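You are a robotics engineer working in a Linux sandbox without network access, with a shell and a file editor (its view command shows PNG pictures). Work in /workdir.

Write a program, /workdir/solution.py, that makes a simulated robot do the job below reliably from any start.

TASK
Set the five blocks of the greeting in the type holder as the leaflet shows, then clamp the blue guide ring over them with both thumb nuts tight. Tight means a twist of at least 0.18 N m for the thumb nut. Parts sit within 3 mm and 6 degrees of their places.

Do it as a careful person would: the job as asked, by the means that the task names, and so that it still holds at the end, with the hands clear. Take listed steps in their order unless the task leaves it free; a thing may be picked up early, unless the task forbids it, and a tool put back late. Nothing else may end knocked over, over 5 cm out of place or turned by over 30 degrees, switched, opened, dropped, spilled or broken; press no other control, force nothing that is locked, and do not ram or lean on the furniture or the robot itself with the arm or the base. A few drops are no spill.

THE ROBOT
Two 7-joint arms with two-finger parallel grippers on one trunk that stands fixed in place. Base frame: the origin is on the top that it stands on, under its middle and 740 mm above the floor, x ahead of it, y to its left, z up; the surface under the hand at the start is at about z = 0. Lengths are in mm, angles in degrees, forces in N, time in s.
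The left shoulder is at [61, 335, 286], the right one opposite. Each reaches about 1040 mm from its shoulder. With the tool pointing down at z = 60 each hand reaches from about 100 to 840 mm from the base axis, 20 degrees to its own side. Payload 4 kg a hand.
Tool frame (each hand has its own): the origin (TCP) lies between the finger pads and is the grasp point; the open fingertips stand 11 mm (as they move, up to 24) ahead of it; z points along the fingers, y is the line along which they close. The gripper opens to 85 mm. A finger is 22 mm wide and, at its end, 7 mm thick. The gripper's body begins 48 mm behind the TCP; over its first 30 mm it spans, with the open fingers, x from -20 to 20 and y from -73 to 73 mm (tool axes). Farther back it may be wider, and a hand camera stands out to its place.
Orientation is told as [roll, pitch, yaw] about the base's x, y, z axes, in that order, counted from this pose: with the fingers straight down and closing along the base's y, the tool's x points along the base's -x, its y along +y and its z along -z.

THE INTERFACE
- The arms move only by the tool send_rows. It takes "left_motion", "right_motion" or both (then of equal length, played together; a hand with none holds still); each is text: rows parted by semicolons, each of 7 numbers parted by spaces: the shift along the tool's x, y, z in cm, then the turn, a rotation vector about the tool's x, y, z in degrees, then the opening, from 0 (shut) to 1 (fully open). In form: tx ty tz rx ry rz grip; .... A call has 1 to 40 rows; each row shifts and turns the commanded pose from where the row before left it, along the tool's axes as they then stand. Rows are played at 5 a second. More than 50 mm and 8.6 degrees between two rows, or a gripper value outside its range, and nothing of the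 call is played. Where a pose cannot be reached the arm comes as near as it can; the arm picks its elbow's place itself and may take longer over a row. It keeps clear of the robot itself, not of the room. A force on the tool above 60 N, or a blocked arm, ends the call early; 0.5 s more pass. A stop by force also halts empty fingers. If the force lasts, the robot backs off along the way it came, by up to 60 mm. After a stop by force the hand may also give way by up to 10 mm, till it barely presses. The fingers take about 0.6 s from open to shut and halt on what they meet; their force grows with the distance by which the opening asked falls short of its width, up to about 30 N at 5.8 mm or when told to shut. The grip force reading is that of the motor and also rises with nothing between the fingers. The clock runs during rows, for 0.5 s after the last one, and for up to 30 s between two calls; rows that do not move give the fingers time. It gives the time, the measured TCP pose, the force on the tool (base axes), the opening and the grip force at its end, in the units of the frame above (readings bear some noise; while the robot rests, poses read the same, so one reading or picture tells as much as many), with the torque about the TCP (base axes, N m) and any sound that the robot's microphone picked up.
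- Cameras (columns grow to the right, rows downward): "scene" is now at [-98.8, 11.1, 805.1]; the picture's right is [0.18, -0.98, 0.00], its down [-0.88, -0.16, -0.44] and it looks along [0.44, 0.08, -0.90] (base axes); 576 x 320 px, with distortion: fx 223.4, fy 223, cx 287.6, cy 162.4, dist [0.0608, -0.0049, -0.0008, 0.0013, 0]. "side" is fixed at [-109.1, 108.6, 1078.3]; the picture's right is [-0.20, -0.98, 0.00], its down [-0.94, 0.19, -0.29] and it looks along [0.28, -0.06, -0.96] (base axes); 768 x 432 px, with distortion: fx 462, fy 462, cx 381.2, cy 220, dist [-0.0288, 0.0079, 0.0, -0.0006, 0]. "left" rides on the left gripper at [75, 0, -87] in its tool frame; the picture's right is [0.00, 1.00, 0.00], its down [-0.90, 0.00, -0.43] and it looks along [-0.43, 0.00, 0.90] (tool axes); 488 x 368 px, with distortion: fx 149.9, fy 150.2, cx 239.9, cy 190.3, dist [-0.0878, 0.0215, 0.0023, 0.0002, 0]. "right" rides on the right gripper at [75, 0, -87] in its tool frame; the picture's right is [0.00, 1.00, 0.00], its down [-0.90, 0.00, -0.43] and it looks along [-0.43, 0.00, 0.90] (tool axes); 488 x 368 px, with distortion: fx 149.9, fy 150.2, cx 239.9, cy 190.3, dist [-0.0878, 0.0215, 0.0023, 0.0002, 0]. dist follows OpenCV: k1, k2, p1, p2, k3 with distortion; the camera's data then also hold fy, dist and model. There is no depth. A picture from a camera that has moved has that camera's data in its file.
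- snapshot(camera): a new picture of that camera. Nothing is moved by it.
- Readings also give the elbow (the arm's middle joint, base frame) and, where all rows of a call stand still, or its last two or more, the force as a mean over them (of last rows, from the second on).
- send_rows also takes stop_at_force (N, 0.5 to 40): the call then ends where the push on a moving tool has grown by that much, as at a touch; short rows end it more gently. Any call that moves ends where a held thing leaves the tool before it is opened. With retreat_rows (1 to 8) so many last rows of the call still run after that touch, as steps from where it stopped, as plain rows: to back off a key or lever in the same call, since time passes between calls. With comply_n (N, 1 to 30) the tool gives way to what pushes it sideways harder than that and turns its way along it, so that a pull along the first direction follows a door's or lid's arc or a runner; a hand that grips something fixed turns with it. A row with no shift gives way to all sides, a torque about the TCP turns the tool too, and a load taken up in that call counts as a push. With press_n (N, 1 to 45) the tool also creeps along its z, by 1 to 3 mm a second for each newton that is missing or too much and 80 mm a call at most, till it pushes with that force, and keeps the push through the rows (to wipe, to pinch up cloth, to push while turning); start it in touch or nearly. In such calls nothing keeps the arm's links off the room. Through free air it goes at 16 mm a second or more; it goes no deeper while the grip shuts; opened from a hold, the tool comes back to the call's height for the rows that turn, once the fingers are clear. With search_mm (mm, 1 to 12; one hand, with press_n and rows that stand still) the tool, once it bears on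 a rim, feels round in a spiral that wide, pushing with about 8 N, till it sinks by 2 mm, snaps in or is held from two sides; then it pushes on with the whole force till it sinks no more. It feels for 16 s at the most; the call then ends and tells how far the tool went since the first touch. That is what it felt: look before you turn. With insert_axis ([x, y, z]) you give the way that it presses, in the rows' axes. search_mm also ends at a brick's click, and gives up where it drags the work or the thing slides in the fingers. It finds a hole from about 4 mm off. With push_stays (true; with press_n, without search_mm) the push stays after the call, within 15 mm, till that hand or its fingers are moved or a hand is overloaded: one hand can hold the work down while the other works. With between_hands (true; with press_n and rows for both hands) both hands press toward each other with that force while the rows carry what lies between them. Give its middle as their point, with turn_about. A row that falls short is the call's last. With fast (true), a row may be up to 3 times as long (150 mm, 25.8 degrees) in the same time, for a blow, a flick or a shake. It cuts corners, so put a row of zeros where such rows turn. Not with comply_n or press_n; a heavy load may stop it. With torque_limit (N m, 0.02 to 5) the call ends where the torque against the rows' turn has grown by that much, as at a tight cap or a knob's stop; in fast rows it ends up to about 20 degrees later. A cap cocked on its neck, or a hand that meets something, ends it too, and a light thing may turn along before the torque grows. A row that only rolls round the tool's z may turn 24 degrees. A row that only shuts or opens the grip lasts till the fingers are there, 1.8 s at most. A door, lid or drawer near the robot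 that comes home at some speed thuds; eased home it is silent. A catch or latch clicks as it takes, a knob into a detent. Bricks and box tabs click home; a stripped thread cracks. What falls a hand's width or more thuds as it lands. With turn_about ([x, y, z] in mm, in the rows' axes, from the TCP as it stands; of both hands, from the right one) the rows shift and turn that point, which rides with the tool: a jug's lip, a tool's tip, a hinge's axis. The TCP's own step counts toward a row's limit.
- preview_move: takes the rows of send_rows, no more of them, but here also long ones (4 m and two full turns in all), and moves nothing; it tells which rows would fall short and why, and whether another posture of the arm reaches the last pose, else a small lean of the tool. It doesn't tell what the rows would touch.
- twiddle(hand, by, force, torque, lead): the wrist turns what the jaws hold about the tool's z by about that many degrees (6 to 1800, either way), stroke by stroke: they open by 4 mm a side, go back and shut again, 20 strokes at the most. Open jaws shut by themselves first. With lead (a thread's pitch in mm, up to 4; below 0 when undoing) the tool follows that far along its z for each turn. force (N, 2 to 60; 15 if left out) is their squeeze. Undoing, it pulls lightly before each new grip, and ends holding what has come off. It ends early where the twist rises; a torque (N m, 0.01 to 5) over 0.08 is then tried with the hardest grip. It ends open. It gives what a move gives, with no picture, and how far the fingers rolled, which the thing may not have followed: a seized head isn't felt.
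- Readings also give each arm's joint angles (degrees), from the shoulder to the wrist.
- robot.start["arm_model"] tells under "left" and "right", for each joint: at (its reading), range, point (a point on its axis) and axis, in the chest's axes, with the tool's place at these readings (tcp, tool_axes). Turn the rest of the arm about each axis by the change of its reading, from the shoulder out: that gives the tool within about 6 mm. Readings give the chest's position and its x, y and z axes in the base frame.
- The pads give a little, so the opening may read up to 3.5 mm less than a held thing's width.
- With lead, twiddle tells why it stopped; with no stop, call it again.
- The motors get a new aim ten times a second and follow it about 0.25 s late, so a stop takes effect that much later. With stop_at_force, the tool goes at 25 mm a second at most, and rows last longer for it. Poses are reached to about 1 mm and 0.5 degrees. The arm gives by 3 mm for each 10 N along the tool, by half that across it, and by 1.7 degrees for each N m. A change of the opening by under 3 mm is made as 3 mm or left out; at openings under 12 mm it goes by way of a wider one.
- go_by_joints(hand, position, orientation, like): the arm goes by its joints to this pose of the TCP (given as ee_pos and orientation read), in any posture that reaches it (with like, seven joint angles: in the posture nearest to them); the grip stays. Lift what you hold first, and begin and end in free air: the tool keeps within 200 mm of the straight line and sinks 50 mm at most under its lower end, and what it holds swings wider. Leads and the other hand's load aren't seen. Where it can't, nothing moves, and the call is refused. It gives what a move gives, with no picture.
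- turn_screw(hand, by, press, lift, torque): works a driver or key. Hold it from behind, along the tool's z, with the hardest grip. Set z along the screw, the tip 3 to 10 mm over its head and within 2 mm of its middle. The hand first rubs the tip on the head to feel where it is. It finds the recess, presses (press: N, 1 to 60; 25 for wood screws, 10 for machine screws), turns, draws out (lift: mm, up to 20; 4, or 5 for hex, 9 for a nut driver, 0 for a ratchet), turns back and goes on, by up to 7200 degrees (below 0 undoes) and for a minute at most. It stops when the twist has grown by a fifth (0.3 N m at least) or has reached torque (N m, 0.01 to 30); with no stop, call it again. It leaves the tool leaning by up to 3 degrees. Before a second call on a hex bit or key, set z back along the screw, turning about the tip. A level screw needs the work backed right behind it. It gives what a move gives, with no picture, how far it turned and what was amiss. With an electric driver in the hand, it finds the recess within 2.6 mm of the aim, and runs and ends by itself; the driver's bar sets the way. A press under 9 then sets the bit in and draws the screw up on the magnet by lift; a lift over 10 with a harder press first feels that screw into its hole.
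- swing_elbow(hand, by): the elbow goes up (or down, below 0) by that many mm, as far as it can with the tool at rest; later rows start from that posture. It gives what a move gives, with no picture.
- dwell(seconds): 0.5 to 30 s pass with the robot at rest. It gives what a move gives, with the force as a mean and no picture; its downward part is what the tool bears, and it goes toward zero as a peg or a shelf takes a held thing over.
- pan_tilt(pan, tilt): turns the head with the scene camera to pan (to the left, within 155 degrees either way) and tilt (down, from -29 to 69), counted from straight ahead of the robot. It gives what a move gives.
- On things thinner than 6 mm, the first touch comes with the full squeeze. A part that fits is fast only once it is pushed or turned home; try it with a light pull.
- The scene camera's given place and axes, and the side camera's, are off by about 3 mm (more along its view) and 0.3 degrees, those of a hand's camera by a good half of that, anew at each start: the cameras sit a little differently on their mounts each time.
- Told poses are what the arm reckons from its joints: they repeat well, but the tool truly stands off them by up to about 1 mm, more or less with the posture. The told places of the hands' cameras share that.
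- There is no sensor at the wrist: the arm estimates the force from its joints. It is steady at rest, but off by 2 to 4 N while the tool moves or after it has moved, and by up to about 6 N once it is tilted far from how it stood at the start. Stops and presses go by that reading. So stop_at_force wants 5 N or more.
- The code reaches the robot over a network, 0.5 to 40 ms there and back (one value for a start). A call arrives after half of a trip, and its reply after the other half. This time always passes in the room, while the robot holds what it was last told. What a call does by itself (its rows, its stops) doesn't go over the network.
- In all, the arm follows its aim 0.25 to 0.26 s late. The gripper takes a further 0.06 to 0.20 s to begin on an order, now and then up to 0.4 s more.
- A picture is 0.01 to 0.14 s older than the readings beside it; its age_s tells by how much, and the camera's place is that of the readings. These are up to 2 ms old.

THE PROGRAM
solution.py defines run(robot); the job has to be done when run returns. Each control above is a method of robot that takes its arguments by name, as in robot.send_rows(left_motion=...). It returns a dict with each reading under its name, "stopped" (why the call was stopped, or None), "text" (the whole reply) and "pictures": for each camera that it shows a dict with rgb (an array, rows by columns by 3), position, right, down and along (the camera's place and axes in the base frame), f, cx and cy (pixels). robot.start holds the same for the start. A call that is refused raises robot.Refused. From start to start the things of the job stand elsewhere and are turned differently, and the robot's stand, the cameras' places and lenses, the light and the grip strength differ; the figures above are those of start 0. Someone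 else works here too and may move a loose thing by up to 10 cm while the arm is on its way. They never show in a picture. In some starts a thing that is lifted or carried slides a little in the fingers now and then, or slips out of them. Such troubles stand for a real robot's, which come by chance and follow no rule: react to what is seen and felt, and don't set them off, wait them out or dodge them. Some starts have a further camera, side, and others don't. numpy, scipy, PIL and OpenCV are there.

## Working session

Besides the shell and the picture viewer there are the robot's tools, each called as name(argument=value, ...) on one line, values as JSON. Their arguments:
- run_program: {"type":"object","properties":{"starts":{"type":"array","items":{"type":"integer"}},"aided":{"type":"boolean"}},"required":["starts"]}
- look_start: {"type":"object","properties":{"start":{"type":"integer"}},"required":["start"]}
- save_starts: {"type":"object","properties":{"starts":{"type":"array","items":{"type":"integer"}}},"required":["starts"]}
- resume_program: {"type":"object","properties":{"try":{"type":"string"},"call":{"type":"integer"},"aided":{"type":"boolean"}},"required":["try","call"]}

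Start 0 reads:
t: 0.0
left_ee_pos: [525.9, 464.9, 289.4]
left_orientation: [0.0, 0.0, 0.0]
left_wrist_force: [0.0, 0.0, 0.0]
left_torque: [0.0, 0.0, 0.0]
left_grip_width: 85.3
left_gripper_force: 0.0
left_joint angles: [14.3, 30.6, 51.8, 78.7, -23.8, 81.9, -143.1]
left_elbow: [274.0, 283.9, 645.9]
right_ee_pos: [374.5, -34.2, 283.2]
right_orientation: [0.1, 0.0, 0.0]
right_wrist_force: [0.0, 0.0, 0.0]
right_torque: [0.0, 0.0, 0.0]
right_grip_width: 85.3
right_gripper_force: 0.1
right_joint angles: [38.4, 18.4, -6.4, 88.9, 2.1, 72.8, 135.0]
right_elbow: [167.0, -252.2, 684.9]
chest position: [0.0, -0.1, 285.9]
chest axes: [[1.0, -0.0004, 0.0], [0.0004, 1.0, 0.0], [0.0, 0.0, 1.0]]
head pan, tilt: [10.2, 63.8]
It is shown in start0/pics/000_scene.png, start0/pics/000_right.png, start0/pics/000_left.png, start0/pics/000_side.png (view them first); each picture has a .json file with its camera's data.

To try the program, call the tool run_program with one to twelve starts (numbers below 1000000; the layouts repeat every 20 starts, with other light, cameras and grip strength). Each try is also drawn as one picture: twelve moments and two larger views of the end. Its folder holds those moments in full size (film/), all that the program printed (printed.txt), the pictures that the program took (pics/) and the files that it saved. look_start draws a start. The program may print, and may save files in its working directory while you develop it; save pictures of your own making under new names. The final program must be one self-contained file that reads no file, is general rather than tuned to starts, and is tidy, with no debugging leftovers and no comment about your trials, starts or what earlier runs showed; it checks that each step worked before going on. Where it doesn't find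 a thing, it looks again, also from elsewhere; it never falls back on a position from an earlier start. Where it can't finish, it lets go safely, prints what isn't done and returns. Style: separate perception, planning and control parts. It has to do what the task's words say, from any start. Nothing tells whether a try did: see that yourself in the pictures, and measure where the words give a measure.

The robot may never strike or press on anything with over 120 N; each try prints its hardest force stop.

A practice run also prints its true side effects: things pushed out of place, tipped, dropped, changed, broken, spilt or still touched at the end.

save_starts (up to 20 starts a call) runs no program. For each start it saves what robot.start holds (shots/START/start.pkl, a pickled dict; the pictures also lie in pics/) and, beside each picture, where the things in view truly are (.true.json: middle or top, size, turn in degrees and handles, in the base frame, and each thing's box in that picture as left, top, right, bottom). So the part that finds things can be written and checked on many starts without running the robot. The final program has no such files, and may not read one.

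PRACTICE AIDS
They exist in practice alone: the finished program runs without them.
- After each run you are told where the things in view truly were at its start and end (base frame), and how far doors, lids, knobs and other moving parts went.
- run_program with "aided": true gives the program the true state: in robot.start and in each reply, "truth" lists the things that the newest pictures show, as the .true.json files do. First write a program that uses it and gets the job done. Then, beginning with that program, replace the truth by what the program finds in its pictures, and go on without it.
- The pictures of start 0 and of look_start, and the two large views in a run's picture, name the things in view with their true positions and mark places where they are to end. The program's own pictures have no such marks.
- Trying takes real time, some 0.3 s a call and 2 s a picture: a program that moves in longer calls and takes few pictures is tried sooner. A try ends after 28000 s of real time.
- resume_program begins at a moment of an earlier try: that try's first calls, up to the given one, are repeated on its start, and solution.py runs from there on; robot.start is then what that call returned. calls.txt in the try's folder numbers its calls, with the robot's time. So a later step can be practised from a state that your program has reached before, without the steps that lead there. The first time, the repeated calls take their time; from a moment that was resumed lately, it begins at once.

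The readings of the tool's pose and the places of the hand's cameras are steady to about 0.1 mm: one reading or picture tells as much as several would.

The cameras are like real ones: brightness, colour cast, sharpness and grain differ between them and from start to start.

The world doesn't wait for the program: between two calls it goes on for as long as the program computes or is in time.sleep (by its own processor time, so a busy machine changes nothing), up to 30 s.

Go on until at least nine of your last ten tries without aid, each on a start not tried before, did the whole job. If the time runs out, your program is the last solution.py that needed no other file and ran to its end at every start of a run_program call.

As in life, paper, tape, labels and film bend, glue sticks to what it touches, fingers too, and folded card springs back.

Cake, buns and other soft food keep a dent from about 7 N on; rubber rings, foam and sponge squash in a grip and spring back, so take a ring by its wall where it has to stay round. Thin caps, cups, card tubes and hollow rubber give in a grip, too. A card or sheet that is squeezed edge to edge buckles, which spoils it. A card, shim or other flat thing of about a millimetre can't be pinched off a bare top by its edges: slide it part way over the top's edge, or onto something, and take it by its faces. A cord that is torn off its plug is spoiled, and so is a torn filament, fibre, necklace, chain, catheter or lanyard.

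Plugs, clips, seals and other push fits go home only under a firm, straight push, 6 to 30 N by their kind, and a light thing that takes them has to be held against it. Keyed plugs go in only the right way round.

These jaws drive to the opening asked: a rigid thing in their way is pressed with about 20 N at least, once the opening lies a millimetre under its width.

```bash
cd /workdir; ls -laR . | head -50; cat start0/pics/*.json; nproc; free -g; python3 -V; python3 -c "import numpy, scipy, cv2, PIL; print(numpy.__version__, scipy.__version__, cv2.__version__, PIL.__version__)"; pip list 2>/dev/null
```

```text
.:
total 16
drwxr-xr-x  4 agent agent 4096 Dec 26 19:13 .
drwxr-xr-x 22 root  root  4096 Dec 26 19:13 ..
drwxr-xr-x  2 agent agent 4096 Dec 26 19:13 pics
drwxr-xr-x  3 agent agent 4096 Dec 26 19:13 start0

./pics:
total 8
drwxr-xr-x 2 agent agent 4096 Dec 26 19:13 .
drwxr-xr-x 4 agent agent 4096 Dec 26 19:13 ..

./start0:
total 12
drwxr-xr-x 3 agent agent 4096 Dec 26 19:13 .
drwxr-xr-x 4 agent agent 4096 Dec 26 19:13 ..
drwxr-xr-x 2 agent agent 4096 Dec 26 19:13 pics

./start0/pics:
total 1280
drwxr-xr-x 2 agent agent   4096 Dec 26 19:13 .
drwxr-xr-x 3 agent agent   4096 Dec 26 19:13 ..
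-rw-r--r-- 1 agent agent    268 Jan  1  1970 000_left.json
-rw-r--r-- 1 agent agent 217760 Jan  1  1970 000_left.png
-rw-r--r-- 1 agent agent    269 Jan  1  1970 000_right.json
-rw-r--r-- 1 agent agent 280153 Jan  1  1970 000_right.png
-rw-r--r-- 1 agent agent    272 Jan  1  1970 000_scene.json
-rw-r--r-- 1 agent agent 274253 Jan  1  1970 000_scene.png
-rw-r--r-- 1 agent agent    274 Jan  1  1970 000_side.json
-rw-r--r-- 1 agent agent 507284 Jan  1  1970 000_side.png
{"position": [450.9, 464.7, 377.2], "right": [-0.0004, 1.0, 0.0008], "down": [0.9023, -0.0, 0.4312], "along": [0.4312, 0.0008, -0.9023], "f": 149.9, "cx": 239.9, "cy": 190.3, "fy": 150.2, "dist": [-0.0878, 0.0215, 0.0023, 0.0002, 0], "model": "radial", "age_s": 0.051}{"position": [298.8, -34.4, 370.8], "right": [-0.0014, 1.0, 0.0021], "down": [0.9019, 0.0004, 0.4318], "along": [0.4318, 0.0025, -0.9019], "f": 149.9, "cx": 239.9, "cy": 190.3, "fy": 150.2, "dist": [-0.0878, 0.0215, 0.0023, 0.0002, 0], "model": "radial", "age_s": 0.05}{"position": [-98.8, 11.1, 805.1], "right": [0.177, -0.9842, 0.0], "down": [-0.8828, -0.1588, -0.4422], "along": [0.4352, 0.0783, -0.8969], "f": 223.4, "cx": 287.6, "cy": 162.4, "fy": 223.0, "dist": [0.0608, -0.0049, -0.0008, 0.0013, 0], "model": "radial", "age_s": 0.035}{"position": [-109.1, 108.6, 1078.3], "right": [-0.2005, -0.9797, 0.0], "down": [-0.9386, 0.1921, -0.2864], "along": [0.2806, -0.0574, -0.9581], "f": 462.0, "cx": 381.2, "cy": 220.0, "fy": 462.0, "dist": [-0.0288, 0.0079, 0.0, -0.0006, 0], "model": "radial", "age_s": 0.124}2
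               total        used        free      shared  buff/cache   available
Mem:               3           0           3           0           0           3
Swap:              0           0           0
Python 3.13.15
2.3.5 1.16.1 4.12.0 12.3.0
```

View /workdir/start0/pics/000_scene.png

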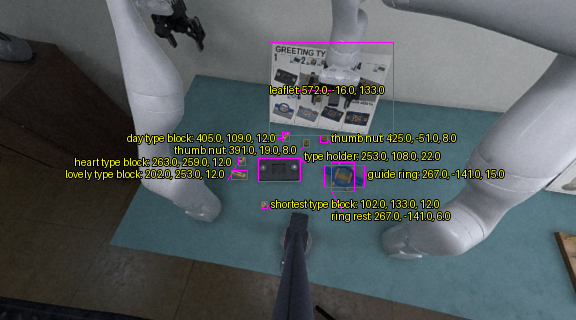

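View /workdir/start0/pics/000_right.png

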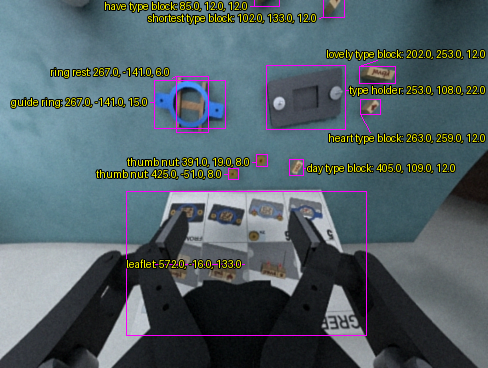

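View /workdir/start0/pics/000_left.png

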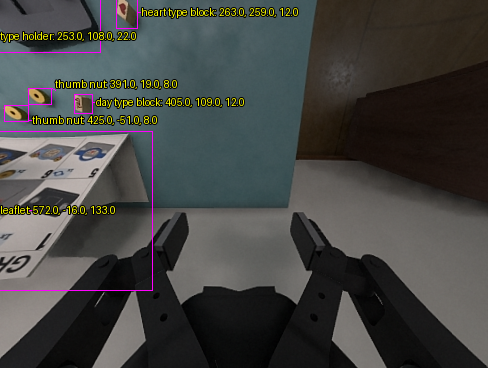

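View /workdir/start0/pics/000_side.png

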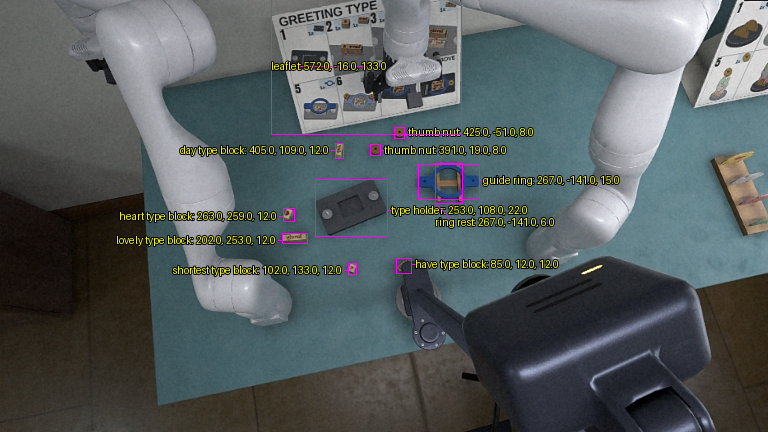

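save_starts(starts=[0,1,2,3,4,5,6,7,8,9,10,11,12,13,14,15,16,17,18,19])

```text
shots/0: start.pkl, pics/000_scene.true.json, pics/000_right.true.json, pics/000_left.true.json, pics/000_side.true.json
shots/1: start.pkl, pics/000_scene.true.json, pics/000_right.true.json, pics/000_left.true.json, pics/000_side.true.json
shots/2: start.pkl, pics/000_scene.true.json, pics/000_right.true.json, pics/000_left.true.json, pics/000_side.true.json
shots/3: start.pkl, pics/000_scene.true.json, pics/000_right.true.json, pics/000_left.true.json, pics/000_side.true.json
shots/4: start.pkl, pics/000_scene.true.json, pics/000_right.true.json, pics/000_left.true.json, pics/000_side.true.json
shots/5: start.pkl, pics/000_scene.true.json, pics/000_right.true.json, pics/000_left.true.json, pics/000_side.true.json
shots/6: start.pkl, pics/000_scene.true.json, pics/000_right.true.json, pics/000_left.true.json, pics/000_side.true.json
shots/7: start.pkl, pics/000_scene.true.json, pics/000_right.true.json, pics/000_left.true.json, pics/000_side.true.json
shots/8: start.pkl, pics/000_scene.true.json, pics/000_right.true.json, pics/000_left.true.json, pics/000_side.true.json
shots/9: start.pkl, pics/000_scene.true.json, pics/000_right.true.json, pics/000_left.true.json, pics/000_side.true.json
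shots/10: start.pkl, pics/000_scene.true.json, pics/000_right.true.json, pics/000_left.true.json, pics/000_side.true.json
shots/11: start.pkl, pics/000_scene.true.json, pics/000_right.true.json, pics/000_left.true.json, pics/000_side.true.json
shots/12: start.pkl, pics/000_scene.true.json, pics/000_right.true.json, pics/000_left.true.json, pics/000_side.true.json
shots/13: start.pkl, pics/000_scene.true.json, pics/000_right.true.json, pics/000_left.true.json, pics/000_side.true.json
shots/14: start.pkl, pics/000_scene.true.json, pics/000_right.true.json, pics/000_left.true.json, pics/000_side.true.json
shots/15: start.pkl, pics/000_scene.true.json, pics/000_right.true.json, pics/000_left.true.json, pics/000_side.true.json
shots/16: start.pkl, pics/000_scene.true.json, pics/000_right.true.json, pics/000_left.true.json, pics/000_side.true.json
shots/17: start.pkl, pics/000_scene.true.json, pics/000_right.true.json, pics/000_left.true.json, pics/000_side.true.json
shots/18: start.pkl, pics/000_scene.true.json, pics/000_right.true.json, pics/000_left.true.json, pics/000_side.true.json
shots/19: start.pkl, pics/000_scene.true.json, pics/000_right.true.json, pics/000_left.true.json, pics/000_side.true.json
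```

look_start(start=1)

```text
t: 0.0
left_ee_pos: [355.8, 517.1, 339.5]
left_orientation: [0.0, -0.1, 0.0]
left_wrist_force: [0.0, 0.0, 0.0]
left_torque: [0.0, 0.0, 0.0]
left_grip_width: 85.1
left_gripper_force: 0.0
left_joint angles: [-7.8, 5.2, 27.7, 95.5, -2.6, 79.8, -144.2]
left_elbow: [100.0, 342.1, 705.0]
right_ee_pos: [375.1, 29.7, 314.7]
right_orientation: [0.2, 0.1, -0.1]
right_wrist_force: [0.0, 0.0, 0.0]
right_torque: [0.0, 0.0, 0.0]
right_grip_width: 85.1
right_gripper_force: 0.0
right_joint angles: [51.8, 23.3, 5.3, 75.5, -2.3, 81.2, 133.3]
right_elbow: [166.9, -202.1, 672.0]
chest position: [0.1, 0.1, 285.8]
chest axes: [[1.0, 0.0, 0.0], [0.0, 1.0, 0.0], [0.0, 0.0, 1.0]]
head pan, tilt: [5.5, 65.0]
pictures: runs/002_start1/pics/000_scene.png, runs/002_start1/pics/000_right.png, runs/002_start1/pics/000_left.png, runs/002_start1/pics/000_side.png
```

```bash
cd /workdir; cat shots/0/pics/000_scene.true.json; echo; cat shots/0/pics/000_right.true.json; echo; ls shots/0/pics; python3 -c "
import pickle
d=pickle.load(open('shots/0/start.pkl','rb'))
for k,v in d.items():
    if k=='pictures':
        for c,p in v.items(): print(c,{a:(b.shape if hasattr(b,'shape') else b) for a,b in p.items()})
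    else: print(k,':',v)
"
```

```text
{"time_s": 0.0, "things": [{"name": "type holder", "centre": [253.0, 108.0, 22.0], "size": [156.0, 92.0, 44.0], "yaw": -79.0, "tilt": 0, "foot_top_z": [0.0, 44.0], "box": [258, 158, 300, 181]}, {"name": "have type block", "centre": [85.0, 12.0, 12.0], "size": [36.0, 14.0, 23.0], "yaw": 116.0, "tilt": 0, "foot_top_z": [0.0, 23.0]}, {"name": "shortest type block", "centre": [102.0, 133.0, 12.0], "size": [18.0, 14.0, 23.0], "yaw": 146.0, "tilt": 0, "foot_top_z": [0.0, 23.0], "box": [261, 201, 267, 208]}, {"name": "day type block", "centre": [405.0, 109.0, 12.0], "size": [31.0, 14.0, 23.0], "yaw": 158.0, "tilt": 0, "foot_top_z": [0.0, 23.0], "box": [282, 132, 289, 141]}, {"name": "heart type block", "centre": [263.0, 259.0, 12.0], "size": [23.0, 14.0, 23.0], "yaw": -33.0, "tilt": 0, "foot_top_z": [0.0, 23.0], "box": [238, 157, 245, 165]}, {"name": "lovely type block", "centre": [202.0, 253.0, 12.0], "size": [54.0, 14.0, 23.0], "yaw": -97.0, "tilt": 0, "foot_top_z": [0.0, 23.0], "box": [231, 170, 247, 179]}, {"name": "guide ring", "centre": [267.0, -141.0, 15.0], "size": [148.0, 90.0, 6.0], "yaw": -101.0, "tilt": 0, "foot_top_z": [12.0, 18.0], "box": [324, 165, 364, 187]}, {"name": "thumb nut", "centre": [391.0, 19.0, 8.0], "size": [26.0, 26.0, 15.0], "yaw": -101.0, "tilt": 0, "foot_top_z": [0.0, 15.0], "box": [303, 139, 309, 147]}, {"name": "thumb nut", "centre": [425.0, -51.0, 8.0], "size": [26.0, 26.0, 15.0], "yaw": -15.0, "tilt": 0, "foot_top_z": [0.0, 15.0], "box": [320, 135, 327, 142]}, {"name": "leaflet", "centre": [572.0, -16.0, 133.0], "size": [420.0, 193.0, 265.0], "yaw": -89.0, "tilt": 0, "foot_top_z": [0.0, 265.0], "box": [269, 42, 393, 135]}, {"name": "ring rest", "centre": [267.0, -141.0, 6.0], "size": [60.0, 100.0, 12.0],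 "yaw": -101.0, "tilt": 0, "foot_top_z": [0.0, 12.0], "box": [331, 162, 354, 191]}]}
{"time_s": 0.0, "things": [{"name": "type holder", "centre": [253.0, 108.0, 22.0], "size": [156.0, 92.0, 44.0], "yaw": -79.0, "tilt": 0, "foot_top_z": [0.0, 44.0], "box": [266, 65, 345, 129]}, {"name": "have type block", "centre": [85.0, 12.0, 12.0], "size": [36.0, 14.0, 23.0], "yaw": 116.0, "tilt": 0, "foot_top_z": [0.0, 23.0], "box": [254, -20, 279, 6]}, {"name": "shortest type block", "centre": [102.0, 133.0, 12.0], "size": [18.0, 14.0, 23.0], "yaw": 146.0, "tilt": 0, "foot_top_z": [0.0, 23.0], "box": [323, -14, 344, 17]}, {"name": "day type block", "centre": [405.0, 109.0, 12.0], "size": [31.0, 14.0, 23.0], "yaw": 158.0, "tilt": 0, "foot_top_z": [0.0, 23.0], "box": [289, 159, 303, 175]}, {"name": "heart type block", "centre": [263.0, 259.0, 12.0], "size": [23.0, 14.0, 23.0], "yaw": -33.0, "tilt": 0, "foot_top_z": [0.0, 23.0], "box": [360, 99, 380, 114]}, {"name": "lovely type block", "centre": [202.0, 253.0, 12.0], "size": [54.0, 14.0, 23.0], "yaw": -97.0, "tilt": 0, "foot_top_z": [0.0, 23.0], "box": [359, 66, 395, 83]}, {"name": "guide ring", "centre": [267.0, -141.0, 15.0], "size": [148.0, 90.0, 6.0], "yaw": -101.0, "tilt": 0, "foot_top_z": [12.0, 18.0], "box": [154, 80, 225, 128]}, {"name": "thumb nut", "centre": [391.0, 19.0, 8.0], "size": [26.0, 26.0, 15.0], "yaw": -101.0, "tilt": 0, "foot_top_z": [0.0, 15.0], "box": [256, 154, 267, 166]}, {"name": "thumb nut", "centre": [425.0, -51.0, 8.0], "size": [26.0, 26.0, 15.0], "yaw": -15.0, "tilt": 0, "foot_top_z": [0.0, 15.0], "box": [228, 168, 238, 179]}, {"name": "leaflet", "centre": [572.0, -16.0, 133.0], "size": [420.0, 193.0, 265.0], "yaw": -89.0, "tilt": 0, "foot_top_z": [0.0, 265.0], "box": [126, 191, 366, 335]}, {"name": "ring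 rest", "centre": [267.0, -141.0, 6.0], "size": [60.0, 100.0, 12.0], "yaw": -101.0, "tilt": 0, "foot_top_z": [0.0, 12.0], "box": [176, 76, 208, 132]}]}
000_left.json
000_left.png
000_left.true.json
000_right.json
000_right.png
000_right.true.json
000_scene.json
000_scene.png
000_scene.true.json
000_side.json
000_side.png
000_side.true.json
stopped : None
text : t: 0.0
left_ee_pos: [525.9, 464.9, 289.4]
left_orientation: [0.0, 0.0, 0.0]
left_wrist_force: [0.0, 0.0, 0.0]
left_torque: [0.0, 0.0, 0.0]
left_grip_width: 85.3
left_gripper_force: 0.0
left_joint angles: [14.3, 30.6, 51.8, 78.7, -23.8, 81.9, -143.1]
left_elbow: [274.0, 283.9, 645.9]
right_ee_pos: [374.5, -34.2, 283.2]
right_orientation: [0.1, 0.0, 0.0]
right_wrist_force: [0.0, 0.0, 0.0]
right_torque: [0.0, 0.0, 0.0]
right_grip_width: 85.3
right_gripper_force: 0.1
right_joint angles: [38.4, 18.4, -6.4, 88.9, 2.1, 72.8, 135.0]
right_elbow: [167.0, -252.2, 684.9]
chest position: [0.0, -0.1, 285.9]
chest axes: [[1.0, -0.0004, 0.0], [0.0004, 1.0, 0.0], [0.0, 0.0, 1.0]]
head pan, tilt: [10.2, 63.8]
t : 0.0
left_ee_pos : [525.9, 464.9, 289.4]
left_orientation : [0.0, 0.0, 0.0]
left_wrist_force : [0.0, 0.0, 0.0]
left_torque : [0.0, 0.0, 0.0]
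left_grip_width : 85.3
left_gripper_force : 0.0
left_joint angles : [14.3, 30.6, 51.8, 78.7, -23.8, 81.9, -143.1]
left_elbow : [274.0, 283.9, 645.9]
right_ee_pos : [374.5, -34.2, 283.2]
right_orientation : [0.1, 0.0, 0.0]
right_wrist_force : [0.0, 0.0, 0.0]
right_torque : [0.0, 0.0, 0.0]
right_grip_width : 85.3
right_gripper_force : 0.1
right_joint angles : [38.4, 18.4, -6.4, 88.9, 2.1, 72.8, 135.0]
right_elbow : [167.0, -252.2, 684.9]
chest position : [0.0, -0.1, 285.9]
chest axes : [[1.0, -0.0004, 0.0], [0.0004, 1.0, 0.0], [0.0, 0.0, 1.0]]
head pan, tilt : [10.2, 63.8]
scene {'position': (3,), 'right': (3,), 'down': (3,), 'along': (3,), 'f': 223.4, 'cx': 287.6, 'cy': 162.4, 'fy': 223.0, 'dist': (5,), 'model': 'radial', 'age_s': 0.035, 'rgb': (320, 576, 3)}
right {'position': (3,), 'right': (3,), 'down': (3,), 'along': (3,), 'f': 149.9, 'cx': 239.9, 'cy': 190.3, 'fy': 150.2, 'dist': (5,), 'model': 'radial', 'age_s': 0.05, 'rgb': (368, 488, 3)}
left {'position': (3,), 'right': (3,), 'down': (3,), 'along': (3,), 'f': 149.9, 'cx': 239.9, 'cy': 190.3, 'fy': 150.2, 'dist': (5,), 'model': 'radial', 'age_s': 0.051, 'rgb': (368, 488, 3)}
side {'position': (3,), 'right': (3,), 'down': (3,), 'along': (3,), 'f': 462.0, 'cx': 381.2, 'cy': 220.0, 'fy': 462.0, 'dist': (5,), 'model': 'radial', 'age_s': 0.124, 'rgb': (432, 768, 3)}
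arm_model : {'left': {'at': [14.26, 30.57, 51.82, 78.73, -23.83, 81.95, -143.11], 'range': [[-175.0, 175.0], [-126.0, 126.0], [-175.0, 175.0], [2.0, 145.0], [-175.0, 175.0], [-117.0, 117.0], [-175.0, 175.0]], 'point': [[60.0, 330.0, -128.3], [61.3, 335.2, 0.0], [166.6, 315.0, 181.2], [273.5, 283.8, 359.7], [441.8, 402.7, 328.0], [525.8, 465.5, 313.1], [526.0, 465.4, 145.7]], 'axis': [[0.0, 0.0, -1.0], [0.2463, 0.9692, 0.0], [0.493, -0.1253, 0.861], [-0.5037, 0.7658, 0.3998], [0.7921, 0.5941, -0.1402], [-0.6001, 0.8, -0.0002], [0.0, -0.0002, -1.0]], 'slides': [False, False, False, False, False, False, False], 'tcp': [525.9, 465.3, 3.6], 'tool_axes': [[-1.0, 0.0002, 0.0], [0.0002, 1.0, -0.0002], [0.0, -0.0002, -1.0]]}, 'right': {'at': [38.4, 18.42, -6.38, 88.86, 2.07, 72.75, 134.96], 'range': [[-175.0, 175.0], [-126.0, 126.0], [-175.0, 175.0], [2.0, 145.0], [-175.0, 175.0], [-117.0, 117.0], [-175.0, 175.0]], 'point': [[60.0, -330.0, -128.3], [63.3, -334.2, 0.0], [119.4, -297.9, 199.6], [167.0, -252.1, 399.5], [303.2, -106.5, 338.2], [374.5, -34.7, 306.9], [374.5, -34.3, 139.5]], 'axis': [[0.0, 0.0, 1.0], [-0.6212, 0.7836, 0.0], [-0.2476, -0.1963, -0.9488], [-0.7, 0.7132, 0.0351], [-0.6746, -0.6766, 0.2951], [-0.7081, 0.7062, 0.0006], [-0.0006, -0.0014, 1.0]], 'slides': [False, False, False, False, False, False, False], 'tcp': [374.6, -34.1, -2.6], 'tool_axes': [[-1.0, -0.0007, -0.0006], [-0.0007, 1.0, 0.0014], [0.0006, 0.0014, -1.0]]}}
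```

View /workdir/runs/002_start1/pics/000_side.png

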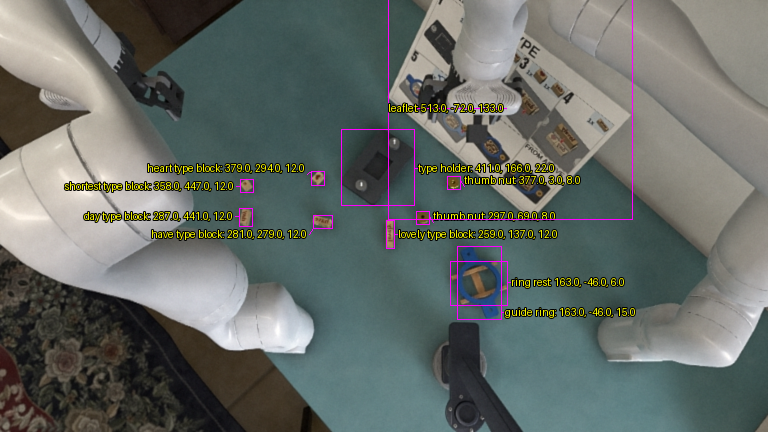

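View /workdir/runs/002_start1/pics/000_right.png

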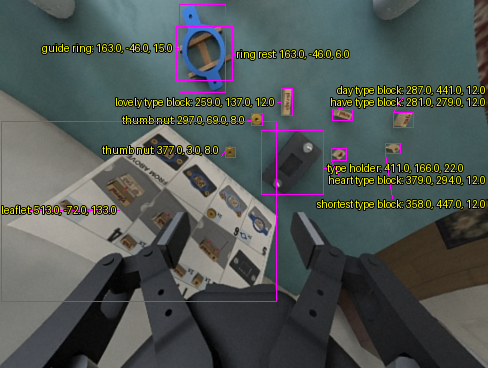

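```bash
cd /workdir; mkdir -p dev; cat > dev/tab.py <<'E'
import json,glob,pickle
for s in range(20):
    th={}
    for f in glob.glob(f'shots/{s}/pics/*.true.json'):
        for t in json.load(open(f))['things']:
            th[(t['name'],tuple(t['centre']))]=t
    d=pickle.load(open(f'shots/{s}/start.pkl','rb'))
    print('== start',s,list(d['pictures']),d['left_ee_pos'],d['right_ee_pos'],d['head pan, tilt'], [ (c,p['f'],p['rgb'].shape[:2]) for c,p in d['pictures'].items()])
    for k in sorted(th):
        t=th[k]; print('   %-22s'%t['name'],t['centre'],t['size'],t['yaw'],t['tilt'])
E
python3 dev/tab.py
```

```text
== start 0 ['scene', 'right', 'left', 'side'] [525.9, 464.9, 289.4] [374.5, -34.2, 283.2] [10.2, 63.8] [('scene', 223.4, (320, 576)), ('right', 149.9, (368, 488)), ('left', 149.9, (368, 488)), ('side', 462.0, (432, 768))]
   day type block         [405.0, 109.0, 12.0] [31.0, 14.0, 23.0] 158.0 0
   guide ring             [267.0, -141.0, 15.0] [148.0, 90.0, 6.0] -101.0 0
   have type block        [85.0, 12.0, 12.0] [36.0, 14.0, 23.0] 116.0 0
   heart type block       [263.0, 259.0, 12.0] [23.0, 14.0, 23.0] -33.0 0
   leaflet                [572.0, -16.0, 133.0] [420.0, 193.0, 265.0] -89.0 0
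   lovely type block      [202.0, 253.0, 12.0] [54.0, 14.0, 23.0] -97.0 0
   ring rest              [267.0, -141.0, 6.0] [60.0, 100.0, 12.0] -101.0 0
   shortest type block    [102.0, 133.0, 12.0] [18.0, 14.0, 23.0] 146.0 0
   thumb nut              [391.0, 19.0, 8.0] [26.0, 26.0, 15.0] -101.0 0
   thumb nut              [425.0, -51.0, 8.0] [26.0, 26.0, 15.0] -15.0 0
   type holder            [253.0, 108.0, 22.0] [156.0, 92.0, 44.0] -79.0 0
== start 1 ['scene', 'right', 'left', 'side'] [355.8, 517.1, 339.5] [375.1, 29.7, 314.7] [5.5, 65.0] [('scene', 242.0, (320, 576)), ('right', 149.9, (368, 488)), ('left', 149.9, (368, 488)), ('side', 496.7, (432, 768))]
   day type block         [287.0, 441.0, 12.0] [31.0, 14.0, 23.0] 174.0 0
   guide ring             [163.0, -46.0, 15.0] [148.0, 90.0, 6.0] -160.0 0
   have type block        [281.0, 279.0, 12.0] [36.0, 14.0, 23.0] -104.0 0
   heart type block       [379.0, 294.0, 12.0] [23.0, 14.0, 23.0] 141.0 0
   leaflet                [513.0, -72.0, 133.0] [420.0, 193.0, 265.0] -132.0 0
   lovely type block      [259.0, 137.0, 12.0] [54.0, 14.0, 23.0] -179.0 0
   ring rest              [163.0, -46.0, 6.0] [60.0, 100.0, 12.0] -160.0 0
   shortest type block    [358.0, 447.0, 12.0] [18.0, 14.0, 23.0] 132.0 0
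   thumb nut              [297.0, 69.0, 8.0] [26.0, 26.0, 15.0] 45.0 0
   thumb nut              [377.0, 3.0, 8.0] [26.0, 26.0, 15.0] 41.0 0
   type holder            [411.0, 166.0, 22.0] [156.0, 92.0, 44.0] -35.0 0
== start 2 ['scene', 'right', 'left', 'side'] [539.7, 65.5, 326.4] [503.0, -291.1, 292.6] [-10.9, 68.8] [('scene', 258.5, (320, 576)), ('right', 149.9, (368, 488)), ('left', 149.9, (368, 488)), ('side', 427.0, (432, 768))]
   day type block         [424.0, -42.0, 12.0] [31.0, 14.0, 23.0] 163.0 0
   guide ring             [391.0, -212.0, 15.0] [148.0, 90.0, 6.0] -86.0 0
   have type block        [410.0, 178.0, 12.0] [36.0, 14.0, 23.0] -177.0 0
   heart type block       [284.0, 117.0, 12.0] [23.0, 14.0, 23.0] 96.0 0
   leaflet                [566.0, -13.0, 133.0] [420.0, 193.0, 265.0] -93.0 0
   lovely type block      [246.0, 119.0, 12.0] [54.0, 14.0, 23.0] 73.0 0
   ring rest              [391.0, -212.0, 6.0] [60.0, 100.0, 12.0] -86.0 0
   shortest type block    [296.0, 67.0, 12.0] [18.0, 14.0, 23.0] -148.0 0
   thumb nut              [53.0, -108.0, 8.0] [26.0, 26.0, 15.0] 130.0 0
   thumb nut              [350.0, 81.0, 8.0] [26.0, 26.0, 15.0] -159.0 0
   type holder            [217.0, -74.0, 22.0] [156.0, 92.0, 44.0] 80.0 0
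== start 3 ['scene', 'right', 'left', 'side'] [497.0, 553.1, 285.4] [373.3, 45.5, 349.6] [7.2, 61.4] [('scene', 191.3, (320, 576)), ('right', 149.9, (368, 488)), ('left', 149.9, (368, 488)), ('side', 566.0, (432, 768))]
   day type block         [341.0, 343.0, 12.0] [31.0, 14.0, 23.0] 177.0 0
   guide ring             [144.0, -75.0, 15.0] [148.0, 90.0, 6.0] -147.0 0
   have type block        [541.0, 252.0, 12.0] [36.0, 14.0, 23.0] -59.0 0
   heart type block       [405.0, 311.0, 12.0] [23.0, 14.0, 23.0] 60.0 0
   leaflet                [454.0, -59.0, 133.0] [420.0, 193.0, 265.0] -132.0 0
   lovely type block      [313.0, 23.0, 12.0] [54.0, 14.0, 23.0] -32.0 0
   ring rest              [144.0, -75.0, 6.0] [60.0, 100.0, 12.0] -147.0 0
   shortest type block    [438.0, 235.0, 12.0] [18.0, 14.0, 23.0] -75.0 0
   thumb nut              [63.0, 125.0, 8.0] [26.0, 26.0, 15.0] -145.0 0
   thumb nut              [123.0, 69.0, 8.0] [26.0, 26.0, 15.0] -94.0 0
   type holder            [269.0, 176.0, 22.0] [156.0, 92.0, 44.0] 144.0 0
== start 4 ['scene', 'right', 'left', 'side'] [436.4, 530.2, 264.7] [370.0, 69.2, 288.7] [20.3, 55.9] [('scene', 232.0, (320, 576)), ('right', 149.9, (368, 488)), ('left', 149.9, (368, 488)), ('side', 566.0, (432, 768))]
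   day type block         [505.0, 568.0, 12.0] [31.0, 14.0, 23.0] 29.0 0
   guide ring             [272.0, 202.0, 15.0] [148.0, 90.0, 6.0] -165.0 0
   have type block        [654.0, 484.0, 12.0] [36.0, 14.0, 23.0] -163.0 0
   heart type block       [629.0, 524.0, 12.0] [23.0, 14.0, 23.0] 62.0 0
   leaflet                [556.0, 153.0, 133.0] [420.0, 193.0, 265.0] -132.0 0
   lovely type block      [461.0, 354.0, 12.0] [54.0, 14.0, 23.0] -4.0 0
   ring rest              [272.0, 202.0, 6.0] [60.0, 100.0, 12.0] -165.0 0
   shortest type block    [402.0, 284.0, 12.0] [18.0, 14.0, 23.0] -138.0 0
   thumb nut              [237.0, 62.0, 8.0] [26.0, 26.0, 15.0] 5.0 0
   thumb nut              [255.0, 389.0, 8.0] [26.0, 26.0, 15.0] -75.0 0
   type holder            [333.0, 446.0, 22.0] [156.0, 92.0, 44.0] 140.0 0
== start 5 ['scene', 'right', 'left', 'side'] [438.9, 611.4, 252.7] [373.5, 46.9, 327.9] [-3.8, 64.2] [('scene', 249.7, (320, 576)), ('right', 149.9, (368, 488)), ('left', 149.9, (368, 488)), ('side', 566.0, (432, 768))]
   day type block         [421.0, 64.0, 12.0] [31.0, 14.0, 23.0] 110.0 0
   guide ring             [308.0, -29.0, 15.0] [148.0, 90.0, 6.0] -131.0 0
   have type block        [593.0, 215.0, 12.0] [36.0, 14.0, 23.0] -72.0 0
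   heart type block       [410.0, 403.0, 12.0] [23.0, 14.0, 23.0] -74.0 0
   leaflet                [609.0, 13.0, 133.0] [420.0, 193.0, 265.0] -135.0 0
   lovely type block      [446.0, 454.0, 12.0] [54.0, 14.0, 23.0] 55.0 0
   ring rest              [308.0, -29.0, 6.0] [60.0, 100.0, 12.0] -131.0 0
   shortest type block    [502.0, 183.0, 12.0] [18.0, 14.0, 23.0] 175.0 0
   thumb nut              [212.0, 198.0, 8.0] [26.0, 26.0, 15.0] 158.0 0
   thumb nut              [304.0, 81.0, 8.0] [26.0, 26.0, 15.0] -38.0 0
   type holder            [443.0, 293.0, 22.0] [156.0, 92.0, 44.0] 44.0 0
== start 6 ['scene', 'right', 'left', 'side'] [445.7, 112.1, 322.2] [465.6, -281.4, 332.8] [19.2, 65.4] [('scene', 237.6, (320, 576)), ('right', 149.9, (368, 488)), ('left', 149.9, (368, 488)), ('side', 416.9, (432, 768))]
   day type block         [387.0, 107.0, 12.0] [31.0, 14.0, 23.0] 21.0 0
   guide ring             [325.0, -252.0, 15.0] [148.0, 90.0, 6.0] -90.0 0
   have type block        [438.0, 110.0, 12.0] [36.0, 14.0, 23.0] -147.0 0
   heart type block       [339.0, 267.0, 12.0] [23.0, 14.0, 23.0] -128.0 0
   leaflet                [624.0, -99.0, 133.0] [420.0, 193.0, 265.0] -89.0 0
   lovely type block      [233.0, 225.0, 12.0] [54.0, 14.0, 23.0] -27.0 0
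   ring rest              [325.0, -252.0, 6.0] [60.0, 100.0, 12.0] -90.0 0
   shortest type block    [101.0, -3.0, 12.0] [18.0, 14.0, 23.0] 7.0 0
   thumb nut              [180.0, -213.0, 8.0] [26.0, 26.0, 15.0] -122.0 0
   thumb nut              [413.0, -81.0, 8.0] [26.0, 26.0, 15.0] 65.0 0
   type holder            [288.0, -31.0, 22.0] [156.0, 92.0, 44.0] -125.0 0
== start 7 ['scene', 'right', 'left', 'side'] [400.3, 554.8, 348.4] [372.0, 53.0, 305.8] [56.7, 60.1] [('scene', 232.0, (320, 576)), ('right', 149.9, (368, 488)), ('left', 149.9, (368, 488)), ('side', 566.0, (432, 768))]
   day type block         [605.0, 550.0, 12.0] [31.0, 14.0, 23.0] 122.0 0
   guide ring             [176.0, 158.0, 15.0] [148.0, 90.0, 6.0] -120.0 0
   have type block        [516.0, 428.0, 12.0] [36.0, 14.0, 23.0] -86.0 0
   heart type block       [620.0, 433.0, 12.0] [23.0, 14.0, 23.0] 73.0 0
   leaflet                [605.0, 163.0, 133.0] [420.0, 193.0, 265.0] -131.0 0
   lovely type block      [511.0, 552.0, 12.0] [54.0, 14.0, 23.0] 59.0 0
   ring rest              [176.0, 158.0, 6.0] [60.0, 100.0, 12.0] -120.0 0
   shortest type block    [515.0, 283.0, 12.0] [18.0, 14.0, 23.0] 93.0 0
   thumb nut              [409.0, 459.0, 8.0] [26.0, 26.0, 15.0] -63.0 0
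   thumb nut              [453.0, 379.0, 8.0] [26.0, 26.0, 15.0] -139.0 0
   type holder            [382.0, 293.0, 22.0] [156.0, 92.0, 44.0] -135.0 0
== start 8 ['scene', 'right', 'left', 'side'] [403.9, 493.6, 335.1] [369.9, 72.0, 346.4] [45.7, 62.5] [('scene', 202.6, (320, 576)), ('right', 149.9, (368, 488)), ('left', 149.9, (368, 488)), ('side', 494.7, (432, 768))]
   day type block         [393.0, 48.0, 12.0] [31.0, 14.0, 23.0] -24.0 0
   guide ring             [235.0, -26.0, 15.0] [148.0, 90.0, 6.0] -141.0 0
   have type block        [447.0, 126.0, 12.0] [36.0, 14.0, 23.0] 4.0 0
   heart type block       [505.0, 336.0, 12.0] [23.0, 14.0, 23.0] 58.0 0
   leaflet                [547.0, -45.0, 133.0] [420.0, 193.0, 265.0] -135.0 0
   lovely type block      [381.0, 149.0, 12.0] [54.0, 14.0, 23.0] -131.0 0
   ring rest              [235.0, -26.0, 6.0] [60.0, 100.0, 12.0] -141.0 0
   shortest type block    [249.0, 420.0, 12.0] [18.0, 14.0, 23.0] -64.0 0
   thumb nut              [46.0, 110.0, 8.0] [26.0, 26.0, 15.0] -145.0 0
   thumb nut              [283.0, 115.0, 8.0] [26.0, 26.0, 15.0] 59.0 0
   type holder            [347.0, 284.0, 22.0] [156.0, 92.0, 44.0] -42.0 0
== start 9 ['scene', 'right', 'left', 'side'] [354.2, 514.1, 350.0] [374.2, 38.7, 292.6] [28.2, 62.3] [('scene', 212.1, (320, 576)), ('right', 149.9, (368, 488)), ('left', 149.9, (368, 488)), ('side', 544.4, (432, 768))]
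   day type block         [217.0, 340.0, 12.0] [31.0, 14.0, 23.0] 170.0 0
   guide ring             [385.0, 80.0, 15.0] [148.0, 90.0, 6.0] -67.0 0
   have type block        [277.0, 140.0, 12.0] [36.0, 14.0, 23.0] -156.0 0
   heart type block       [241.0, 406.0, 12.0] [23.0, 14.0, 23.0] -146.0 0
   leaflet                [619.0, 255.0, 133.0] [420.0, 193.0, 265.0] -90.0 0
   lovely type block      [341.0, 349.0, 12.0] [54.0, 14.0, 23.0] -51.0 0
   ring rest              [385.0, 80.0, 6.0] [60.0, 100.0, 12.0] -67.0 0
   shortest type block    [208.0, 598.0, 12.0] [18.0, 14.0, 23.0] 165.0 0
   thumb nut              [130.0, 135.0, 8.0] [26.0, 26.0, 15.0] 27.0 0
   thumb nut              [477.0, 229.0, 8.0] [26.0, 26.0, 15.0] 147.0 0
   type holder            [269.0, 231.0, 22.0] [156.0, 92.0, 44.0] 2.0 0
== start 10 ['scene', 'right', 'left', 'side'] [423.5, 630.6, 327.6] [375.0, 29.1, 324.9] [19.7, 61.3] [('scene', 235.5, (320, 576)), ('right', 149.9, (368, 488)), ('left', 149.9, (368, 488)), ('side', 503.9, (432, 768))]
   day type block         [589.0, 413.0, 12.0] [31.0, 14.0, 23.0] -42.0 0
   guide ring             [193.0, -7.0, 15.0] [148.0, 90.0, 6.0] -146.0 0
   have type block        [497.0, 190.0, 12.0] [36.0, 14.0, 23.0] 129.0 0
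   heart type block       [568.0, 314.0, 12.0] [23.0, 14.0, 23.0] 128.0 0
   leaflet                [612.0, 19.0, 133.0] [420.0, 193.0, 265.0] -134.0 0
   lovely type block      [422.0, 232.0, 12.0] [54.0, 14.0, 23.0] 167.0 0
   ring rest              [193.0, -7.0, 6.0] [60.0, 100.0, 12.0] -146.0 0
   shortest type block    [508.0, 345.0, 12.0] [18.0, 14.0, 23.0] -19.0 0
   thumb nut              [270.0, 271.0, 8.0] [26.0, 26.0, 15.0] 15.0 0
   thumb nut              [344.0, 63.0, 8.0] [26.0, 26.0, 15.0] -170.0 0
   type holder            [427.0, 444.0, 22.0] [156.0, 92.0, 44.0] -159.0 0
== start 11 ['scene', 'right', 'left', 'side'] [420.2, 465.6, 335.2] [375.3, 22.4, 306.2] [48.3, 66.8] [('scene', 254.3, (320, 576)), ('right', 149.9, (368, 488)), ('left', 149.9, (368, 488)), ('side', 503.7, (432, 768))]
   day type block         [573.0, 347.0, 12.0] [31.0, 14.0, 23.0] -169.0 0
   guide ring             [275.0, 107.0, 15.0] [148.0, 90.0, 6.0] -174.0 0
   have type block        [380.0, 497.0, 12.0] [36.0, 14.0, 23.0] -74.0 0
   heart type block       [395.0, 393.0, 12.0] [23.0, 14.0, 23.0] 168.0 0
   leaflet                [667.0, 180.0, 133.0] [420.0, 193.0, 265.0] -140.0 0
   lovely type block      [309.0, 534.0, 12.0] [54.0, 14.0, 23.0] -3.0 0
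   ring rest              [275.0, 107.0, 6.0] [60.0, 100.0, 12.0] -174.0 0
   shortest type block    [426.0, 440.0, 12.0] [18.0, 14.0, 23.0] -16.0 0
   thumb nut              [179.0, 178.0, 8.0] [26.0, 26.0, 15.0] 112.0 0
   thumb nut              [206.0, 300.0, 8.0] [26.0, 26.0, 15.0] -136.0 0
   type holder            [433.0, 255.0, 22.0] [156.0, 92.0, 44.0] 75.0 0
== start 12 ['scene', 'right', 'left', 'side'] [445.3, 509.4, 304.1] [371.5, 61.8, 284.6] [21.1, 61.1] [('scene', 220.5, (320, 576)), ('right', 149.9, (368, 488)), ('left', 149.9, (368, 488)), ('side', 417.0, (432, 768))]
   day type block         [552.0, 343.0, 12.0] [31.0, 14.0, 23.0] 61.0 0
   guide ring             [238.0, 22.0, 15.0] [148.0, 90.0, 6.0] -124.0 0
   have type block        [342.0, 349.0, 12.0] [36.0, 14.0, 23.0] 0.0 0
   heart type block       [442.0, 172.0, 12.0] [23.0, 14.0, 23.0] 142.0 0
   leaflet                [534.0, 29.0, 133.0] [420.0, 193.0, 265.0] -133.0 0
   lovely type block      [236.0, 228.0, 12.0] [54.0, 14.0, 23.0] 51.0 0
   ring rest              [238.0, 22.0, 6.0] [60.0, 100.0, 12.0] -124.0 0
   shortest type block    [572.0, 253.0, 12.0] [18.0, 14.0, 23.0] -113.0 0
   thumb nut              [94.0, 197.0, 8.0] [26.0, 26.0, 15.0] 23.0 0
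   thumb nut              [269.0, 184.0, 8.0] [26.0, 26.0, 15.0] 5.0 0
   type holder            [390.0, 240.0, 22.0] [156.0, 92.0, 44.0] -140.0 0
== start 13 ['scene', 'right', 'left', 'side'] [374.0, 267.9, 338.5] [457.5, -50.7, 257.3] [19.4, 68.8] [('scene', 236.6, (320, 576)), ('right', 149.9, (368, 488)), ('left', 149.9, (368, 488)), ('side', 516.3, (432, 768))]
   day type block         [423.0, 206.0, 12.0] [31.0, 14.0, 23.0] 12.0 0
   guide ring             [109.0, -103.0, 15.0] [148.0, 90.0, 6.0] -163.0 0
   have type block        [318.0, 319.0, 12.0] [36.0, 14.0, 23.0] 68.0 0
   heart type block       [491.0, 146.0, 12.0] [23.0, 14.0, 23.0] 120.0 0
   leaflet                [459.0, -127.0, 133.0] [420.0, 193.0, 265.0] -136.0 0
   lovely type block      [407.0, 50.0, 12.0] [54.0, 14.0, 23.0] -8.0 0
   ring rest              [109.0, -103.0, 6.0] [60.0, 100.0, 12.0] -163.0 0
   shortest type block    [305.0, 206.0, 12.0] [18.0, 14.0, 23.0] -74.0 0
   thumb nut              [160.0, 151.0, 8.0] [26.0, 26.0, 15.0] -56.0 0
   thumb nut              [330.0, 117.0, 8.0] [26.0, 26.0, 15.0] 72.0 0
   type holder            [267.0, 23.0, 22.0] [156.0, 92.0, 44.0] 158.0 0
== start 14 ['scene', 'right', 'left', 'side'] [374.3, -41.1, 250.7] [435.9, -451.2, 294.6] [-24.5, 59.1] [('scene', 246.6, (320, 576)), ('right', 149.9, (368, 488)), ('left', 149.9, (368, 488)), ('side', 566.0, (432, 768))]
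   day type block         [278.0, -296.0, 12.0] [31.0, 14.0, 23.0] -99.0 0
   guide ring             [488.0, -325.0, 15.0] [148.0, 90.0, 6.0] -45.0 0
   have type block        [210.0, -171.0, 12.0] [36.0, 14.0, 23.0] 102.0 0
   heart type block       [237.0, -16.0, 12.0] [23.0, 14.0, 23.0] 125.0 0
   leaflet                [465.0, -29.0, 133.0] [420.0, 193.0, 265.0] -41.0 0
   lovely type block      [316.0, -235.0, 12.0] [54.0, 14.0, 23.0] 107.0 0
   ring rest              [488.0, -325.0, 6.0] [60.0, 100.0, 12.0] -45.0 0
   shortest type block    [137.0, -220.0, 12.0] [18.0, 14.0, 23.0] 44.0 0
   thumb nut              [172.0, -266.0, 8.0] [26.0, 26.0, 15.0] -8.0 0
   thumb nut              [306.0, -400.0, 8.0] [26.0, 26.0, 15.0] -180.0 0
   type holder            [238.0, -512.0, 22.0] [156.0, 92.0, 44.0] 49.0 0
== start 15 ['scene', 'right', 'left', 'side'] [417.3, 467.8, 263.2] [376.4, 8.4, 281.0] [32.9, 53.4] [('scene', 259.2, (320, 576)), ('right', 149.9, (368, 488)), ('left', 149.9, (368, 488)), ('side', 566.0, (432, 768))]
   day type block         [541.0, 343.0, 12.0] [31.0, 14.0, 23.0] 62.0 0
   guide ring             [299.0, 14.0, 15.0] [148.0, 90.0, 6.0] -139.0 0
   have type block        [637.0, 353.0, 12.0] [36.0, 14.0, 23.0] 145.0 0
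   heart type block       [491.0, 294.0, 12.0] [23.0, 14.0, 23.0] -127.0 0
   leaflet                [582.0, 61.0, 133.0] [420.0, 193.0, 265.0] -135.0 0
   lovely type block      [375.0, 296.0, 12.0] [54.0, 14.0, 23.0] -63.0 0
   ring rest              [299.0, 14.0, 6.0] [60.0, 100.0, 12.0] -139.0 0
   shortest type block    [275.0, 258.0, 12.0] [18.0, 14.0, 23.0] -124.0 0
   thumb nut              [224.0, 145.0, 8.0] [26.0, 26.0, 15.0] -4.0 0
   thumb nut              [313.0, 218.0, 8.0] [26.0, 26.0, 15.0] -158.0 0
   type holder            [415.0, 174.0, 22.0] [156.0, 92.0, 44.0] 29.0 0
== start 16 ['scene', 'right', 'left', 'side'] [401.1, 600.6, 350.0] [376.9, 5.2, 256.9] [25.6, 60.4] [('scene', 246.5, (320, 576)), ('right', 149.9, (368, 488)), ('left', 149.9, (368, 488)), ('side', 566.0, (432, 768))]
   day type block         [486.0, 308.0, 12.0] [31.0, 14.0, 23.0] -116.0 0
   guide ring             [208.0, 165.0, 15.0] [148.0, 90.0, 6.0] -108.0 0
   have type block        [418.0, 203.0, 12.0] [36.0, 14.0, 23.0] 178.0 0
   heart type block       [374.0, 380.0, 12.0] [23.0, 14.0, 23.0] 85.0 0
   leaflet                [486.0, 51.0, 133.0] [420.0, 193.0, 265.0] -133.0 0
   lovely type block      [445.0, 336.0, 12.0] [54.0, 14.0, 23.0] 31.0 0
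   ring rest              [208.0, 165.0, 6.0] [60.0, 100.0, 12.0] -108.0 0
   shortest type block    [534.0, 337.0, 12.0] [18.0, 14.0, 23.0] 24.0 0
   thumb nut              [338.0, 340.0, 8.0] [26.0, 26.0, 15.0] 135.0 0
   thumb nut              [459.0, 238.0, 8.0] [26.0, 26.0, 15.0] -129.0 0
   type holder            [243.0, 444.0, 22.0] [156.0, 92.0, 44.0] 173.0 0
== start 17 ['scene', 'right', 'left', 'side'] [457.6, 516.1, 284.0] [370.1, 69.3, 322.9] [20.0, 55.6] [('scene', 249.1, (320, 576)), ('right', 149.9, (368, 488)), ('left', 149.9, (368, 488)), ('side', 483.5, (432, 768))]
   day type block         [525.0, 616.0, 12.0] [31.0, 14.0, 23.0] 111.0 0
   guide ring             [335.0, 115.0, 15.0] [148.0, 90.0, 6.0] -126.0 0
   have type block        [413.0, 544.0, 12.0] [36.0, 14.0, 23.0] -36.0 0
   heart type block       [547.0, 268.0, 12.0] [23.0, 14.0, 23.0] -116.0 0
   leaflet                [666.0, 187.0, 133.0] [420.0, 193.0, 265.0] -135.0 0
   lovely type block      [600.0, 495.0, 12.0] [54.0, 14.0, 23.0] -106.0 0
   ring rest              [335.0, 115.0, 6.0] [60.0, 100.0, 12.0] -126.0 0
   shortest type block    [618.0, 440.0, 12.0] [18.0, 14.0, 23.0] -137.0 0
   thumb nut              [374.0, 13.0, 8.0] [26.0, 26.0, 15.0] 75.0 0
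   thumb nut              [443.0, 206.0, 8.0] [26.0, 26.0, 15.0] -43.0 0
   type holder            [427.0, 361.0, 22.0] [156.0, 92.0, 44.0] -3.0 0
== start 18 ['scene', 'right', 'left', 'side'] [367.5, 79.1, 344.2] [357.4, -289.4, 337.3] [3.1, 63.7] [('scene', 261.2, (320, 576)), ('right', 149.9, (368, 488)), ('left', 149.9, (368, 488)), ('side', 453.7, (432, 768))]
   day type block         [122.0, -35.0, 12.0] [31.0, 14.0, 23.0] -80.0 0
   guide ring             [396.0, -306.0, 15.0] [148.0, 90.0, 6.0] -92.0 0
   have type block        [354.0, 173.0, 12.0] [36.0, 14.0, 23.0] 44.0 0
   heart type block       [382.0, 86.0, 12.0] [23.0, 14.0, 23.0] -155.0 0
   leaflet                [603.0, -31.0, 133.0] [420.0, 193.0, 265.0] -93.0 0
   lovely type block      [233.0, 32.0, 12.0] [54.0, 14.0, 23.0] -133.0 0
   ring rest              [396.0, -306.0, 6.0] [60.0, 100.0, 12.0] -92.0 0
   shortest type block    [404.0, 277.0, 12.0] [18.0, 14.0, 23.0] 133.0 0
   thumb nut              [309.0, -258.0, 8.0] [26.0, 26.0, 15.0] 78.0 0
   thumb nut              [310.0, -70.0, 8.0] [26.0, 26.0, 15.0] 96.0 0
   type holder            [221.0, -173.0, 22.0] [156.0, 92.0, 44.0] 180.0 0
== start 19 ['scene', 'right', 'left', 'side'] [467.4, 567.8, 254.9] [370.7, 60.0, 247.8] [19.8, 54.0] [('scene', 250.0, (320, 576)), ('right', 149.9, (368, 488)), ('left', 149.9, (368, 488)), ('side', 566.0, (432, 768))]
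   day type block         [710.0, 329.0, 12.0] [31.0, 14.0, 23.0] 69.0 0
   guide ring             [313.0, -19.0, 15.0] [148.0, 90.0, 6.0] -129.0 0
   have type block        [591.0, 301.0, 12.0] [36.0, 14.0, 23.0] 16.0 0
   heart type block       [311.0, 160.0, 12.0] [23.0, 14.0, 23.0] 96.0 0
   leaflet                [598.0, 12.0, 133.0] [420.0, 193.0, 265.0] -136.0 0
   lovely type block      [439.0, 326.0, 12.0] [54.0, 14.0, 23.0] -43.0 0
   ring rest              [313.0, -19.0, 6.0] [60.0, 100.0, 12.0] -129.0 0
   shortest type block    [385.0, 366.0, 12.0] [18.0, 14.0, 23.0] -103.0 0
   thumb nut              [404.0, 49.0, 8.0] [26.0, 26.0, 15.0] 29.0 0
   thumb nut              [423.0, 121.0, 8.0] [26.0, 26.0, 15.0] -95.0 0
   type holder            [194.0, 267.0, 22.0] [156.0, 92.0, 44.0] 62.0 0
```

```bash
cd /workdir; python3 -c "
import pickle,numpy as np,cv2
for k in range(2):
    ims=[]
    for s in range(10*k,10*k+10):
        d=pickle.load(open(f'shots/{s}/start.pkl','rb'))
        im=d['pictures']['scene']['rgb'][:,:,::-1].copy()
        cv2.putText(im,str(s),(5,25),0,1,(0,255,255),2)
        ims.append(im)
    ims+= [ims[0]*0]*2
    cv2.imwrite(f'dev/scenes{k}.png',np.vstack([np.hstack(ims[i:i+3]) for i in range(0,12,3)]))
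"
```

```text
(no output)
```

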